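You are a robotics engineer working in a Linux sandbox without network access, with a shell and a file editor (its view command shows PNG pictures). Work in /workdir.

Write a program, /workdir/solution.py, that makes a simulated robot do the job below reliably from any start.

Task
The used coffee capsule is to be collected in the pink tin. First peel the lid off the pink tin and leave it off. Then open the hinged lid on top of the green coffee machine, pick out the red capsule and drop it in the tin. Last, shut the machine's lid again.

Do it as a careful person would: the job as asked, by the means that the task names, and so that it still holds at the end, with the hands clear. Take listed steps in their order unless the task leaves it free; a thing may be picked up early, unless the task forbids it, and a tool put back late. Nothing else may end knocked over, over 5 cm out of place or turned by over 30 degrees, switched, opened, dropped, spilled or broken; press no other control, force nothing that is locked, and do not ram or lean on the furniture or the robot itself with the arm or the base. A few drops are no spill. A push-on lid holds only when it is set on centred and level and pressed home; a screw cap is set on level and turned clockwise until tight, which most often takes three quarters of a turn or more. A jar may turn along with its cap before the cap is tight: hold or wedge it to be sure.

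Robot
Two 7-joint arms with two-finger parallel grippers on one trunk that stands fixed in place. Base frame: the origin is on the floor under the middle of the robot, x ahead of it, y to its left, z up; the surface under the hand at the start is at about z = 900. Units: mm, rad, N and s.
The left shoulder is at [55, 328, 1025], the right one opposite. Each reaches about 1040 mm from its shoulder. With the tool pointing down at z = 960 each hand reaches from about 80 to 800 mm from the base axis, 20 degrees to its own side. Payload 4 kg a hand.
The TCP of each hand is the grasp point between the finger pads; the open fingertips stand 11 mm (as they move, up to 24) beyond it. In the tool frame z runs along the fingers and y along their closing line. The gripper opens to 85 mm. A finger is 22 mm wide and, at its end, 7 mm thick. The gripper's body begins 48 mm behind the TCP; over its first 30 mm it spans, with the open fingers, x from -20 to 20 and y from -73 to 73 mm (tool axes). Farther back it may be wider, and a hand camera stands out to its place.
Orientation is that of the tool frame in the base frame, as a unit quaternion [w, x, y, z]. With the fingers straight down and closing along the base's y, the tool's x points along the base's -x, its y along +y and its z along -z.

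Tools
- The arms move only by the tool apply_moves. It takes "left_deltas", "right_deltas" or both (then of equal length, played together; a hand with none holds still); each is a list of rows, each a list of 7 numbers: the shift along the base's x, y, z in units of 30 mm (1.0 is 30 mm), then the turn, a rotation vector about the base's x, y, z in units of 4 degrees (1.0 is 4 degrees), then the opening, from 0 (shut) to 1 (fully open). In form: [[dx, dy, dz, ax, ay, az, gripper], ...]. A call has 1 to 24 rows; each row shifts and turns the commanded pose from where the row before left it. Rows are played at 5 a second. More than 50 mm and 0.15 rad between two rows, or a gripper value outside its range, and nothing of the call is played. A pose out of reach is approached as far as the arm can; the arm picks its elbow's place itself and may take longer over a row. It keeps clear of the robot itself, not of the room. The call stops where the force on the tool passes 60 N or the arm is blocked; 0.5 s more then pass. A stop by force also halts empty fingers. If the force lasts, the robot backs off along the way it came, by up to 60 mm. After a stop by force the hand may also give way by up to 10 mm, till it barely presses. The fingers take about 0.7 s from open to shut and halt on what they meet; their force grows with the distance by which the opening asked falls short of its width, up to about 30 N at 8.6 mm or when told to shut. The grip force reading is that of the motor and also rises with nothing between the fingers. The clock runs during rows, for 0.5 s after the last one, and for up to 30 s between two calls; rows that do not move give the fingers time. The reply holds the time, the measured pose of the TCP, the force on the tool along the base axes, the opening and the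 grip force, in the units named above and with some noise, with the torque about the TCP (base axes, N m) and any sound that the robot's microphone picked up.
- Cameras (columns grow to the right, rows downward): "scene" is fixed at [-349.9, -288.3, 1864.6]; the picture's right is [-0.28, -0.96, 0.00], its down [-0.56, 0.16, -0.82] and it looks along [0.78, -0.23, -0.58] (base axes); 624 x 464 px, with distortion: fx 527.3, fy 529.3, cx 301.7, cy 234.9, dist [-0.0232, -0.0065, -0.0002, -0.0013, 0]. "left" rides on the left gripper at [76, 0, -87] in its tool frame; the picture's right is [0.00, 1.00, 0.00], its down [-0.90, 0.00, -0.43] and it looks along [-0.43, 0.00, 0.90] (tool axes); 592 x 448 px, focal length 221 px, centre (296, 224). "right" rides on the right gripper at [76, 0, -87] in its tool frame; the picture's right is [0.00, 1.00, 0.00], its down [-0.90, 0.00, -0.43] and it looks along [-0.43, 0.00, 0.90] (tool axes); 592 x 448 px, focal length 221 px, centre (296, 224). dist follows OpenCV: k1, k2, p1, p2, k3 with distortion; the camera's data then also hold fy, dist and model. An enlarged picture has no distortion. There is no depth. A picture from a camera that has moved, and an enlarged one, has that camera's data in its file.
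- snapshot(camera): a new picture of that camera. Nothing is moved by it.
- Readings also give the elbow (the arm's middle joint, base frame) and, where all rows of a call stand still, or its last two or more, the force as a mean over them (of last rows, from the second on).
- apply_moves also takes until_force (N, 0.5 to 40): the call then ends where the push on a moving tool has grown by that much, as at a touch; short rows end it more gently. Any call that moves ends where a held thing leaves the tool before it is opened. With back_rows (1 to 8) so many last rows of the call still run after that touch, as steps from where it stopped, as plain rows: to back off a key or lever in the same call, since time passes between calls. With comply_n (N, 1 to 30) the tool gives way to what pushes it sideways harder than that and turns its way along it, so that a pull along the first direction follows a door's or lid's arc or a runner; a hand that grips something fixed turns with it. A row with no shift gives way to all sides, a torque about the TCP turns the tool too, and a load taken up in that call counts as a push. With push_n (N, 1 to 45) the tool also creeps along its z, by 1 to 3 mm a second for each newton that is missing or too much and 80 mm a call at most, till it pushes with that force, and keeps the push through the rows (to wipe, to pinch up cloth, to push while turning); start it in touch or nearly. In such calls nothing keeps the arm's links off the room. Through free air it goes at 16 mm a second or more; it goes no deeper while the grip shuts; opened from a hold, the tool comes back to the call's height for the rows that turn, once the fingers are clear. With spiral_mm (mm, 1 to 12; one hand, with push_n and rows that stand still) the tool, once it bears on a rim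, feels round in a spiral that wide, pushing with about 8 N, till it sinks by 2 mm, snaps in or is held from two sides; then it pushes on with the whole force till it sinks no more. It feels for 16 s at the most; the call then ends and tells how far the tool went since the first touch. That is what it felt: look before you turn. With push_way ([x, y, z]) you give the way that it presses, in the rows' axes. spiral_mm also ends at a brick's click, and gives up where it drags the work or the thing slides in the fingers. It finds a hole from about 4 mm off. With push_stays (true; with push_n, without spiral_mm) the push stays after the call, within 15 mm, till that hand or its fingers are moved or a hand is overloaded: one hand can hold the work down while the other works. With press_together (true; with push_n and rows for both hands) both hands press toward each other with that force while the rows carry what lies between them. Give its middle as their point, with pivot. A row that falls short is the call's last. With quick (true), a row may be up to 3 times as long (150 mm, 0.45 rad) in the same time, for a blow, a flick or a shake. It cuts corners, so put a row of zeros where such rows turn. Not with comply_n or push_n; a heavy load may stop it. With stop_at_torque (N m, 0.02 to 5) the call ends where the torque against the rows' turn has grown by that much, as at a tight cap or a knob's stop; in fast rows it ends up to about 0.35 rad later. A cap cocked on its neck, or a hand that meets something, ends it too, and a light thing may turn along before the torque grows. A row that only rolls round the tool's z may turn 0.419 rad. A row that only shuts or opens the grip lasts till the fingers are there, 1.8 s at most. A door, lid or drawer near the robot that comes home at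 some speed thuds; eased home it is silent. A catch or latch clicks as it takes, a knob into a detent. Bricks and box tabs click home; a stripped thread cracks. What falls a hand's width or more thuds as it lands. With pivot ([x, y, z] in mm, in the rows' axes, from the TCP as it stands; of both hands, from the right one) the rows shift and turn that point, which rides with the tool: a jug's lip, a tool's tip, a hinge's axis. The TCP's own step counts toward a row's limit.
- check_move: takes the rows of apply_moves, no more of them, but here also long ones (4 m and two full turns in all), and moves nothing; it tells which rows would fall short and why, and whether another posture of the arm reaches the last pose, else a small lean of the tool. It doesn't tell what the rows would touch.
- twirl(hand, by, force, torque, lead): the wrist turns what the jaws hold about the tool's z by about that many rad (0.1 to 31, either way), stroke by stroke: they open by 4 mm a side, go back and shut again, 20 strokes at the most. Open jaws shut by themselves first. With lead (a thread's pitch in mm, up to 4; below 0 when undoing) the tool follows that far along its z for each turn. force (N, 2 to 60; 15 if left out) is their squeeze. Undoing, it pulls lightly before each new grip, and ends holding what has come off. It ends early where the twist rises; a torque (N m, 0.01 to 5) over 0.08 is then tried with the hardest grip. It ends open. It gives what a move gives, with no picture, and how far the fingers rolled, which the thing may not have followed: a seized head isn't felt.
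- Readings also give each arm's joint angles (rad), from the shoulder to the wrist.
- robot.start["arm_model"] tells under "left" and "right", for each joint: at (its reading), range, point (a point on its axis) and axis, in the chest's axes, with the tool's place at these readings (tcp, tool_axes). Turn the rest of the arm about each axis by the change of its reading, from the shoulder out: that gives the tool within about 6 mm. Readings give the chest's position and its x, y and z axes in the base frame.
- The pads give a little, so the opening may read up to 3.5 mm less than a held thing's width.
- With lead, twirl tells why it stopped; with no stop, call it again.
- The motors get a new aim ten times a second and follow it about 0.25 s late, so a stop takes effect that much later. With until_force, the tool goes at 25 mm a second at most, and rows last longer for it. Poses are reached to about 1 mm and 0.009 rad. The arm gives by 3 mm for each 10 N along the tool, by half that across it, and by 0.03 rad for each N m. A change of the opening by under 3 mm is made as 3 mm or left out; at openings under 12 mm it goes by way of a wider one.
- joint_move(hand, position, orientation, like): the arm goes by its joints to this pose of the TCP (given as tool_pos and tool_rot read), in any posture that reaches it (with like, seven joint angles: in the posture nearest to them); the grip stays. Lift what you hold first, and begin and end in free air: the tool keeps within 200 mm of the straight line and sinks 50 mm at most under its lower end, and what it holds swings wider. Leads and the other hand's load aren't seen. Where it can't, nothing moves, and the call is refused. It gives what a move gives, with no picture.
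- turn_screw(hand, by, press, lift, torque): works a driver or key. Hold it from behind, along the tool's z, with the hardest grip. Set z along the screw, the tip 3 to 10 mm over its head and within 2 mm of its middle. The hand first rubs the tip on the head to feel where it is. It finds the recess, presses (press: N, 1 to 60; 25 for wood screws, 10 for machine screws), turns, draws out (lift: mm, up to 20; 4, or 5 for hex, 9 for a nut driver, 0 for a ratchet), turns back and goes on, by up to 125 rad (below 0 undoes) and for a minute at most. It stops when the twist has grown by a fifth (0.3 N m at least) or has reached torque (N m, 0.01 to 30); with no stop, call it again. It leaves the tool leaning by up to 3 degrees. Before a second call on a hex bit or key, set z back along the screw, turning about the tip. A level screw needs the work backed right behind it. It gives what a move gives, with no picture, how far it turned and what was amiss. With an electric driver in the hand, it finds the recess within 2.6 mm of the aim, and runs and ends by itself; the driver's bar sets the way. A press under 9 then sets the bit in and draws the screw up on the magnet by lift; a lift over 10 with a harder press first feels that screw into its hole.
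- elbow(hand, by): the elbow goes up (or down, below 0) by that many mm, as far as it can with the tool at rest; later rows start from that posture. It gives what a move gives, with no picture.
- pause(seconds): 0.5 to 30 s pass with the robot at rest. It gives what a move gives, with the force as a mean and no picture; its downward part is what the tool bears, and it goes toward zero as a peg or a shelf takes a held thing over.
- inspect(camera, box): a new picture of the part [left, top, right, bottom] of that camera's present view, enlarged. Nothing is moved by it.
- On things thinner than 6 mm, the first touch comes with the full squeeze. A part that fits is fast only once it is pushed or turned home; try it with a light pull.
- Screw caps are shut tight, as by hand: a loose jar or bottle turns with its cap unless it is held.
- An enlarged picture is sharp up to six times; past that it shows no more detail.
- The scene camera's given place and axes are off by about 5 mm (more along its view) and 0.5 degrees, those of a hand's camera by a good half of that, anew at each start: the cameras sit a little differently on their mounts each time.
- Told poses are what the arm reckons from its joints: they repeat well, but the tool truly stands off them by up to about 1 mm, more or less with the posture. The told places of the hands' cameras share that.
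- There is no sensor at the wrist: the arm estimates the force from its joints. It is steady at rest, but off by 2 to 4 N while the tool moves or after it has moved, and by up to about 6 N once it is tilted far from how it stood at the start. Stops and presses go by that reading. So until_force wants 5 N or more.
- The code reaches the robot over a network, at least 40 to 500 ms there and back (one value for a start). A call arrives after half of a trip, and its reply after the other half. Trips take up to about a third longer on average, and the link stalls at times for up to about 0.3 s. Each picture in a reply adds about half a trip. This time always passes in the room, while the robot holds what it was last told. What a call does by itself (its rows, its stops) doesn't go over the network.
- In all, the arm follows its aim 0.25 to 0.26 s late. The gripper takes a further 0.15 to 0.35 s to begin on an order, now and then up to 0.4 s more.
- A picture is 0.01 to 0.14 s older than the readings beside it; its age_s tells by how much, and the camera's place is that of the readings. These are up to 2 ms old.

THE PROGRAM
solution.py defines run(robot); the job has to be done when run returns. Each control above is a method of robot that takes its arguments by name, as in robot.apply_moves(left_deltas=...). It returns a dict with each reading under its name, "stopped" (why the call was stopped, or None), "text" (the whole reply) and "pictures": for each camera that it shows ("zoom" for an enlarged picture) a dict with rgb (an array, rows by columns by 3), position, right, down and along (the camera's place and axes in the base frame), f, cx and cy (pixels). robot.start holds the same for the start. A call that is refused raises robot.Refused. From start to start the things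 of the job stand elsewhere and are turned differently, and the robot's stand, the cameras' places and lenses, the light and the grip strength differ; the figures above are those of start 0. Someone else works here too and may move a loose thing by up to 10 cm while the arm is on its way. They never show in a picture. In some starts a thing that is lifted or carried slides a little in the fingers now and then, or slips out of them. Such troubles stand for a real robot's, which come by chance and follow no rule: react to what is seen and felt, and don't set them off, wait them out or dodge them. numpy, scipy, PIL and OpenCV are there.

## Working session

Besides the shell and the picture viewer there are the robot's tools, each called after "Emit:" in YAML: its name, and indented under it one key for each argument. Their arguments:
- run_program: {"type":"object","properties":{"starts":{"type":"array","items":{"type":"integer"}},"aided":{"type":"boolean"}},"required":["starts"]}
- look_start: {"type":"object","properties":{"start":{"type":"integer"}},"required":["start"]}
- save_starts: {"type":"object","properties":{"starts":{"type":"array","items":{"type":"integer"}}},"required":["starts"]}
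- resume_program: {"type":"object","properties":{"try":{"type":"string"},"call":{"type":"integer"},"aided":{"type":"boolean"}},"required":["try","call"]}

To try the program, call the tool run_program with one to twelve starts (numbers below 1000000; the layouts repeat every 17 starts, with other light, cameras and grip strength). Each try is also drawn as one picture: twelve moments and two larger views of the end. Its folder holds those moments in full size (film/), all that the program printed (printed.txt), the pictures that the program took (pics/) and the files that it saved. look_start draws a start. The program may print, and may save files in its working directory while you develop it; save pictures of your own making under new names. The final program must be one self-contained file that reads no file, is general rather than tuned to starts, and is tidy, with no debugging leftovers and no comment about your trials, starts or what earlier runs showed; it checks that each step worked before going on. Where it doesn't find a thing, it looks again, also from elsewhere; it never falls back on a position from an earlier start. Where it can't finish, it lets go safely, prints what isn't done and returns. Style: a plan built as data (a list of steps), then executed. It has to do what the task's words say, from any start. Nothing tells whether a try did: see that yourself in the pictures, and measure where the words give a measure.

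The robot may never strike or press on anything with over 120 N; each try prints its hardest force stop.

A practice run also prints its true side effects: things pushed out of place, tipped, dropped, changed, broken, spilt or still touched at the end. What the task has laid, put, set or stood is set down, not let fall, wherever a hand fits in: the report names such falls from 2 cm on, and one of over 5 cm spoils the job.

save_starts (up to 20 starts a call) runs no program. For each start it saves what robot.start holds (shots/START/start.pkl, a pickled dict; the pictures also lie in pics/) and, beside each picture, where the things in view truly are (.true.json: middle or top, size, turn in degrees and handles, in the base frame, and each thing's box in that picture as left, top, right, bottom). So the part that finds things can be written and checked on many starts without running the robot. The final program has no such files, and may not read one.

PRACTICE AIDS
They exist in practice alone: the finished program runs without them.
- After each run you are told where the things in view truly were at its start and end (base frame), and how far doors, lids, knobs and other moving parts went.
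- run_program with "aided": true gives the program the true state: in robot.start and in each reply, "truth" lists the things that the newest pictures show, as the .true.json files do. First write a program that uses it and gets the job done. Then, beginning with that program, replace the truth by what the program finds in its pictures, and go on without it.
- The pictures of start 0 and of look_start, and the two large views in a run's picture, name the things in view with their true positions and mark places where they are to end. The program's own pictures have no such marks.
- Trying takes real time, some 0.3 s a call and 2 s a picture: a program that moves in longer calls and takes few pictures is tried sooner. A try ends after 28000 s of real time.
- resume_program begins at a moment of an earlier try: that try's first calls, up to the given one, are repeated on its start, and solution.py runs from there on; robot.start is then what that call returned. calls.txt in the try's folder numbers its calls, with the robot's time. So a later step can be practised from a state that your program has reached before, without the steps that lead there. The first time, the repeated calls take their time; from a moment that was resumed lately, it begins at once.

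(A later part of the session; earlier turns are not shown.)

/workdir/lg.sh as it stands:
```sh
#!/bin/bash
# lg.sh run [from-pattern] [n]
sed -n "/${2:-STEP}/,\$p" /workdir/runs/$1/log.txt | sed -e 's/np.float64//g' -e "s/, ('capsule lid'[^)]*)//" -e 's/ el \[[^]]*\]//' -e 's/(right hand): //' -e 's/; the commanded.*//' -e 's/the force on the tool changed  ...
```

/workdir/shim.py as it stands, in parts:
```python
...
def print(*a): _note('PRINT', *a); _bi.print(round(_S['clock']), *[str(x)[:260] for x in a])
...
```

View /workdir/m35.png

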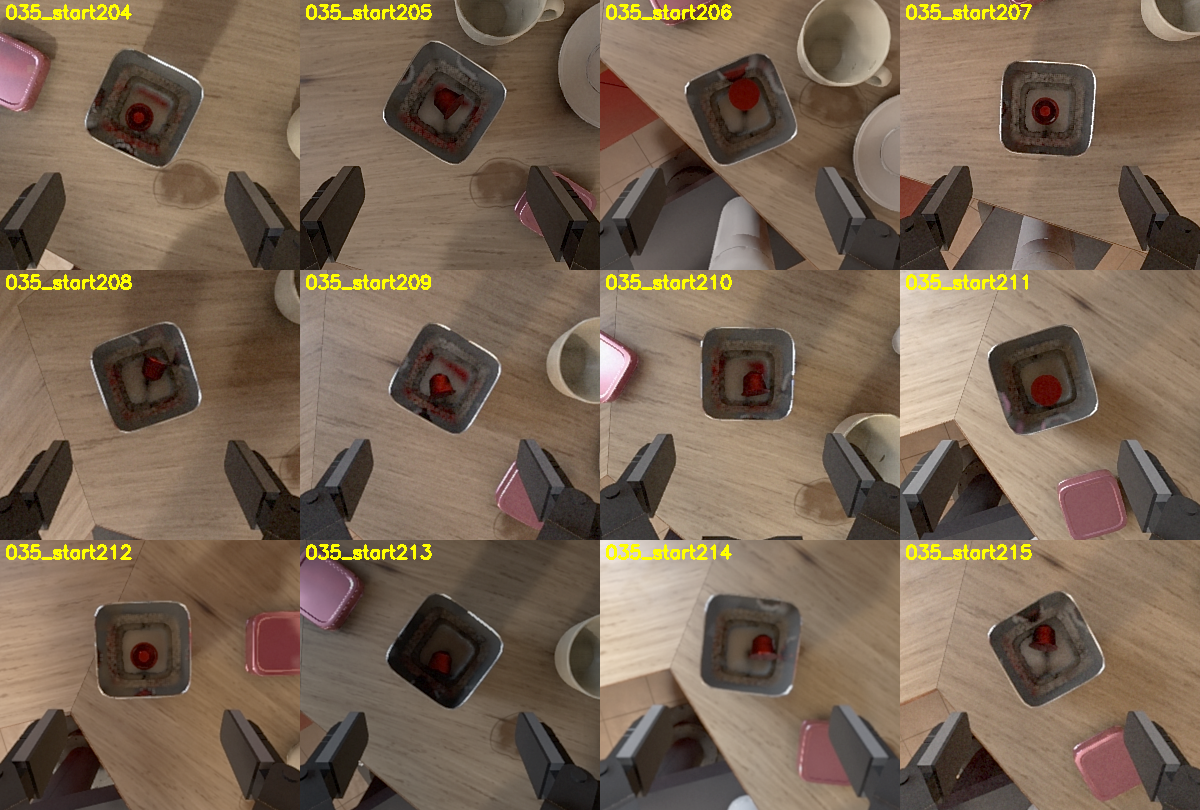

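View /workdir/runs/035_start215/film.png

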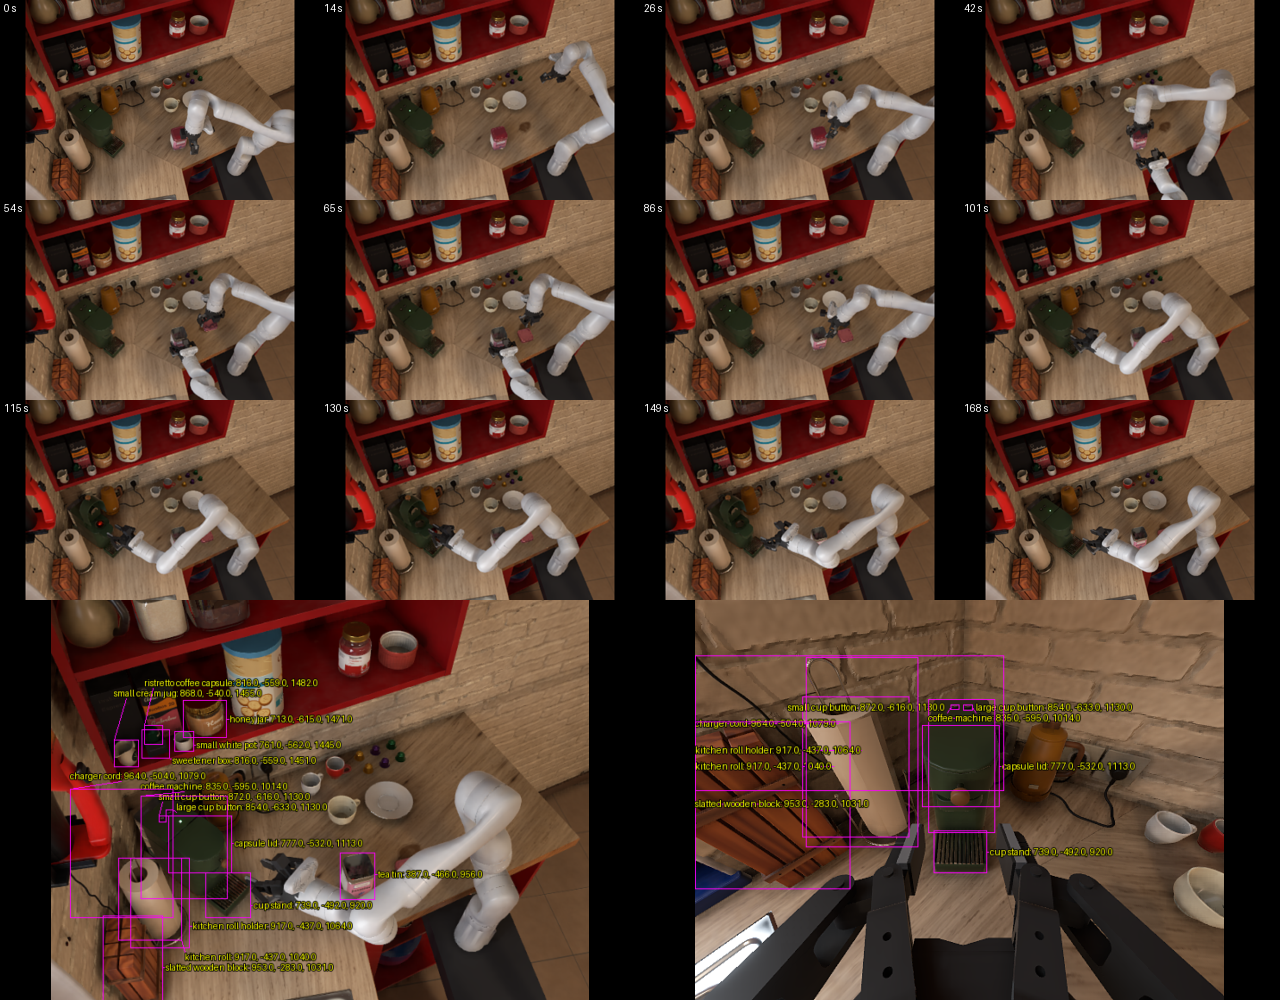

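```bash
cd /workdir && cat core.py shim.py > solution.py
```

```text
(no output)
```

Emit:
resume_program:
  try: "035_start215"
  call: 1
  aided: true

```text
start 215: the program ran to its end; ended at 174 s after 91 calls; force stops 0; side effects: none; picture: runs/036_start215/film.png
truly, at the start (base frame, mm): tea tin middle [388.0, -465.0, 956.0], turned -173.0 degrees; capsule lid middle [777.0, -532.0, 1113.0], turned to -0.0 degrees (shut 0.0, open 95.0); lid middle [388.0, -465.0, 1007.0], turned -173.0 degrees; waste knob middle [518.0, 229.0, 908.0], turned to -0.0 degrees (shut 0.0, open 70.0); teacup middle [370.0, -707.0, 931.0], turned -154.0 degrees
truly, at the end (base frame, mm): tea tin middle [386.0, -465.0, 956.0], turned -173.0 degrees; capsule lid middle [777.0, -532.0, 1113.0], turned to -0.0 degrees (shut 0.0, open 95.0); cup stand middle [739.0, -492.0, 920.0], turned -137.0 degrees; kitchen roll middle [917.0, -437.0, 1040.0], turned -90.0 degrees; waste knob middle [518.0, 229.0, 908.0], turned to -0.0 degrees (shut 0.0, open 70.0); large cup button middle [854.0, -633.0, 1130.0], slid to -0.0 (shut 0.0, open 2.0); small cup button middle [872.0, -616.0, 1130.0], slid to -0.0 (shut 0.0, open 2.0); coffee machine middle [835.0, -595.0, 1014.0], turned -137.0 degrees; small white pot middle [761.0, -562.0, 1445.0], turned -90.0 degrees; charger cord middle [964.0, -504.0, 1079.0]; slatted wooden block middle [953.0, -283.0, 1031.0], turned -91.0 degrees; sweetener box middle [816.0, -559.0, 1451.0], turned -165.0 degrees; honey jar middle [713.0, -615.0, 1471.0], turned -145.0 degrees; kitchen roll holder middle [917.0, -437.0, 1064.0], turned -104.0 degrees; small cream jug middle [868.0, -540.0, 1455.0], turned -118.0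 degrees; ristretto coffee capsule middle [816.0, -559.0, 1482.0], turned -90.0 degrees
truly, parts that move: capsule lid turns from 0 (shut) to 95 (open) degrees: -0 at the start, -0 to 94.9 on the way, -0 at the end; waste knob turns from 0 (shut) to 70 (open) degrees: -0 at the start, -0 to -0 on the way, -0 at the end; frother button slides from 0 (shut) to 2 (open) mm: -0 at the start, -0 to -0 on the way, -0 at the end; large cup button slides from 0 (shut) to 2 (open) mm: -0 at the start, -0 to -0 on the way, -0 at the end; small cup button slides from 0 (shut) to 2 (open) mm: -0 at the start, -0 to -0 on the way, -0 at the end
174 Done: the capsule is in the open tin and the machine's lid is shut.
```

```bash
cd /workdir && cat > solution.py <<'EOF'
def run(robot):
    s = robot.start
    print({k: s.get(k) for k in ('clock', 'right_tool_pos', 'right_gripper_width', 'right_finger_force', 'right_wrist_force', 'stopped', 'heard')})
    r = robot.snapshot(camera='right')
    print([(t['name'], t['centre'], t.get('tilt')) for t in r.get('truth', []) if t['name'] == 'lid'])
    for _ in range(2):
        r = robot.pause(seconds=.5)
        print({k: r.get(k) for k in ('clock', 'right_tool_pos', 'right_gripper_width')})
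EOF
./lg.sh 036 "lay the lid" 12 150
```

```text
sed: can't read /workdir/runs/036/log.txt: No such file or directory
```

Emit:
resume_program:
  try: "035_start215"
  call: 35
  aided: true

```text
start 215: the program ran to its end; ended at 63 s after 3 calls; force stops 0; side effects: tea tin is still touched; picture: runs/037_start215/film.png
truly, at the start (base frame, mm): tea tin middle [388.0, -465.0, 956.0], turned -173.0 degrees; capsule lid middle [777.0, -532.0, 1113.0], turned to -0.0 degrees (shut 0.0, open 95.0); lid middle [388.0, -465.0, 1007.0], turned -173.0 degrees; waste knob middle [518.0, 229.0, 908.0], turned to -0.0 degrees (shut 0.0, open 70.0); teacup middle [370.0, -707.0, 931.0], turned -154.0 degrees
truly, at the end (base frame, mm): tea tin middle [387.0, -466.0, 957.0], turned -174.0 degrees; capsule lid middle [777.0, -532.0, 1113.0], turned to -0.0 degrees (shut 0.0, open 95.0); lid middle [223.0, -486.0, 909.0], turned -173.0 degrees; teacup middle [370.0, -707.0, 931.0], turned -154.0 degrees; saucer middle [223.0, -737.0, 910.0], turned -164.0 degrees; cup stand middle [739.0, -492.0, 920.0], turned -137.0 degrees; espresso cup middle [446.0, -831.0, 928.0], turned -144.0 degrees; mild roast coffee capsule middle [253.0, -883.0, 913.0], turned -90.0 degrees; frother cord middle [588.0, -807.0, 909.0]; dark roast coffee capsule middle [193.0, -899.0, 913.0], turned -90.0 degrees; espresso cup middle [355.0, -877.0, 928.0], turned 166.0 degrees; frother button middle [716.0, -725.0, 954.0], slid to -0.0 (shut 0.0, open 2.0); milk pan middle [140.0, -562.0, 549.0], turned -156.0 degrees; decaf coffee capsule middle [134.0, -916.0, 913.0], turned -90.0 degrees
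truly, parts that move: capsule lid turns from 0 (shut) to 95 (open) degrees: -0 at the start, -0 to -0 on the way, -0 at the end; waste knob turns from 0 (shut) to 70 (open) degrees: -0 at the start, -0 to -0 on the way, -0 at the end; frother button slides from 0 (shut) to 2 (open) mm: -0 at the start, -0 to -0 on the way, -0 at the end
{'clock': 60.7, 'right_tool_pos': [223.2, -483.2, 971.8], 'right_gripper_width': 0.0, 'right_finger_force': 24.0, 'right_wrist_force': [-2.3, 0.5, -1.0], 'stopped': 'stopped in row 2 (right hand): the held thing left the tool; the commanded pose is now the measured one', 'heard': None}
[('lid', [223.0, -486.0, 909.0], 0)]
{'clock': 61.9, 'right_tool_pos': [223.3, -483.3, 971.3], 'right_gripper_width': 0.0}
{'clock': 62.9, 'right_tool_pos': [223.3, -483.3, 971.4], 'right_gripper_width': 0.0}
```

Emit:
resume_program:
  try: "035_start215"
  call: 36
  aided: true

```text
start 215: the program ran to its end; ended at 64 s after 3 calls; force stops 0; side effects: tea tin is still touched; picture: runs/038_start215/film.png
truly, at the start (base frame, mm): tea tin middle [388.0, -465.0, 956.0], turned -173.0 degrees; capsule lid middle [777.0, -532.0, 1113.0], turned to -0.0 degrees (shut 0.0, open 95.0); lid middle [388.0, -465.0, 1007.0], turned -173.0 degrees; waste knob middle [518.0, 229.0, 908.0], turned to -0.0 degrees (shut 0.0, open 70.0); teacup middle [370.0, -707.0, 931.0], turned -154.0 degrees
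truly, at the end (base frame, mm): tea tin middle [387.0, -466.0, 957.0], turned -174.0 degrees; capsule lid middle [777.0, -532.0, 1113.0], turned to -0.0 degrees (shut 0.0, open 95.0); lid middle [223.0, -486.0, 909.0], turned -173.0 degrees; teacup middle [370.0, -707.0, 931.0], turned -154.0 degrees; saucer middle [223.0, -737.0, 910.0], turned -164.0 degrees; cup stand middle [739.0, -492.0, 920.0], turned -137.0 degrees; espresso cup middle [446.0, -831.0, 928.0], turned -144.0 degrees; mild roast coffee capsule middle [253.0, -883.0, 913.0], turned -90.0 degrees; frother cord middle [588.0, -807.0, 909.0]; dark roast coffee capsule middle [193.0, -899.0, 913.0], turned -90.0 degrees; espresso cup middle [355.0, -877.0, 928.0], turned 166.0 degrees; frother button middle [716.0, -725.0, 954.0], slid to -0.0 (shut 0.0, open 2.0); milk pan middle [140.0, -562.0, 549.0], turned -156.0 degrees; decaf coffee capsule middle [134.0, -916.0, 913.0], turned -90.0 degrees
truly, parts that move: capsule lid turns from 0 (shut) to 95 (open) degrees: -0 at the start, -0 to -0 on the way, -0 at the end; waste knob turns from 0 (shut) to 70 (open) degrees: -0 at the start, -0 to -0 on the way, -0 at the end; frother button slides from 0 (shut) to 2 (open) mm: -0 at the start, -0 to -0 on the way, -0 at the end
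{'clock': 62.1, 'right_tool_pos': [223.2, -483.4, 971.4], 'right_gripper_width': 23.9, 'right_finger_force': 0.1, 'right_wrist_force': [-2.6, 0.9, -0.7], 'stopped': None, 'heard': None}
[('lid', [223.0, -486.0, 909.0], 0)]
{'clock': 63.2, 'right_tool_pos': [223.2, -483.4, 971.4], 'right_gripper_width': 23.9}
{'clock': 64.3, 'right_tool_pos': [223.2, -483.4, 971.4], 'right_gripper_width': 23.9}
```

Emit:
resume_program:
  try: "035_start215"
  call: 32
  aided: true

```text
start 215: the program ran to its end; ended at 60 s after 3 calls; force stops 0; side effects: tea tin is still touched; picture: runs/039_start215/film.png
truly, at the start (base frame, mm): tea tin middle [388.0, -465.0, 956.0], turned -173.0 degrees; capsule lid middle [777.0, -532.0, 1113.0], turned to -0.0 degrees (shut 0.0, open 95.0); lid middle [388.0, -465.0, 1007.0], turned -173.0 degrees; waste knob middle [518.0, 229.0, 908.0], turned to -0.0 degrees (shut 0.0, open 70.0); teacup middle [370.0, -707.0, 931.0], turned -154.0 degrees
truly, at the end (base frame, mm): tea tin middle [387.0, -466.0, 957.0], turned -174.0 degrees; capsule lid middle [777.0, -532.0, 1113.0], turned to -0.0 degrees (shut 0.0, open 95.0); lid middle [223.0, -486.0, 909.0], turned -173.0 degrees; teacup middle [370.0, -707.0, 931.0], turned -154.0 degrees; saucer middle [223.0, -737.0, 910.0], turned -164.0 degrees; cup stand middle [739.0, -492.0, 920.0], turned -137.0 degrees; espresso cup middle [446.0, -831.0, 928.0], turned -144.0 degrees; mild roast coffee capsule middle [253.0, -883.0, 913.0], turned -90.0 degrees; frother cord middle [588.0, -807.0, 909.0]; dark roast coffee capsule middle [193.0, -899.0, 913.0], turned -90.0 degrees; espresso cup middle [355.0, -877.0, 928.0], turned 166.0 degrees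; milk pan middle [140.0, -562.0, 549.0], turned -156.0 degrees; frother button middle [716.0, -725.0, 954.0], slid to -0.0 (shut 0.0, open 2.0); decaf coffee capsule middle [134.0, -916.0, 913.0], turned -90.0 degrees
truly, parts that move: capsule lid turns from 0 (shut) to 95 (open) degrees: -0 at the start, -0 to -0 on the way, -0 at the end; waste knob turns from 0 (shut) to 70 (open) degrees: -0 at the start, -0 to -0 on the way, -0 at the end; frother button slides from 0 (shut) to 2 (open) mm: -0 at the start, -0 to -0 on the way, -0 at the end
{'clock': 57.5, 'right_tool_pos': [223.5, -483.1, 951.6], 'right_gripper_width': 70.0, 'right_finger_force': 1.5, 'right_wrist_force': [-2.1, -0.1, 1.3], 'stopped': 'stopped in row 9 (right hand): the held thing left the tool; the commanded pose is now the measured one', 'heard': None}
[('lid', [223.0, -486.0, 909.0], 0)]
{'clock': 58.6, 'right_tool_pos': [223.3, -483.2, 951.2], 'right_gripper_width': 0.0}
{'clock': 59.7, 'right_tool_pos': [223.3, -483.2, 951.3], 'right_gripper_width': 0.0}
```

```bash
cd /workdir && cp core.py solution.py; cat fault.py; grep -rh "left the tool" runs/*/log.txt | cut -c1-60 | wc -l; grep -rl "left the tool" runs/*/log.txt | wc -l
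```

```text
# ======== DEV FAULTS
import random as _rn
class _Proxy:
    def __init__(self, robot, faults):
        self._r, self._f, self._seen = robot, faults, Counter()
    def __getattr__(self, k): return getattr(self._r, k)
    def apply_moves(self, **kw):
        rows = kw.get('right_deltas'); fr = _sys._getframe(1); names = []
        while fr: names.append(fr.f_code.co_name); fr = fr.f_back
        for f in list(self._f):
            step, fn, minrows, frac, wide = f[:5]
            if rows and _S['step'].startswith(step) and fn in names and len(rows) >= minrows and rows[0][6] == 0 and 'until_force' not in kw:
                if len(f) > 5 and f[5] > 0:
                    self._f[self._f.index(f)] = (*f[:5], f[5] - 1); break
                self._f.remove(f); k = int(frac * (len(rows) - 1))
                r = self._r.apply_moves(right_deltas=rows[:k] + [row[:6] + [wide] for row in rows[k:k + 4]])
                _S['n'] += 2
                r = self._r.apply_moves(right_deltas=[[0, 0, 0, 0, 0, 0, wide]] * 3 + [[0, 0, 0, 0, 0, 0, 0]] * 5)
                r = self._r.apply_moves(right_deltas=[[0, 0, 0, 0, 0, 0, 0]])
                print('FAULT', step, round(frac, 2), r['right_tool_pos'])
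                r['stopped'] = 'the held thing left the tool (injected)'
                return r
        return self._r.apply_moves(**kw)
_run2 = run
def run(robot):
    rnd = _rn.Random(int(robot.start['pictures']['scene']['rgb'].astype(np.int64).sum()))
    _run2(_Proxy(robot, _faults(rnd)))

def _hook(job, name):
    for f in list(_MOVES):
        if name.startswith(f[0]):
            _MOVES.remove(f); print('FAULT belief', name, f[1])
            job.tin = Square(job.tin.place + f[1], job.tin.yaw + .3)
_MOVES = []
98
37
```

```bash
cd /workdir && cmp core.py solution.py && echo same; python -c "
print([(n,n%17) for n in [216,217,218,219,220,500018,612345,700001,812007,905554,33333,44444]])"
```

```text
same
[(216, 12), (217, 13), (218, 14), (219, 15), (220, 16), (500018, 14), (612345, 5), (700001, 9), (812007, 2), (905554, 15), (33333, 13), (44444, 6)]
```

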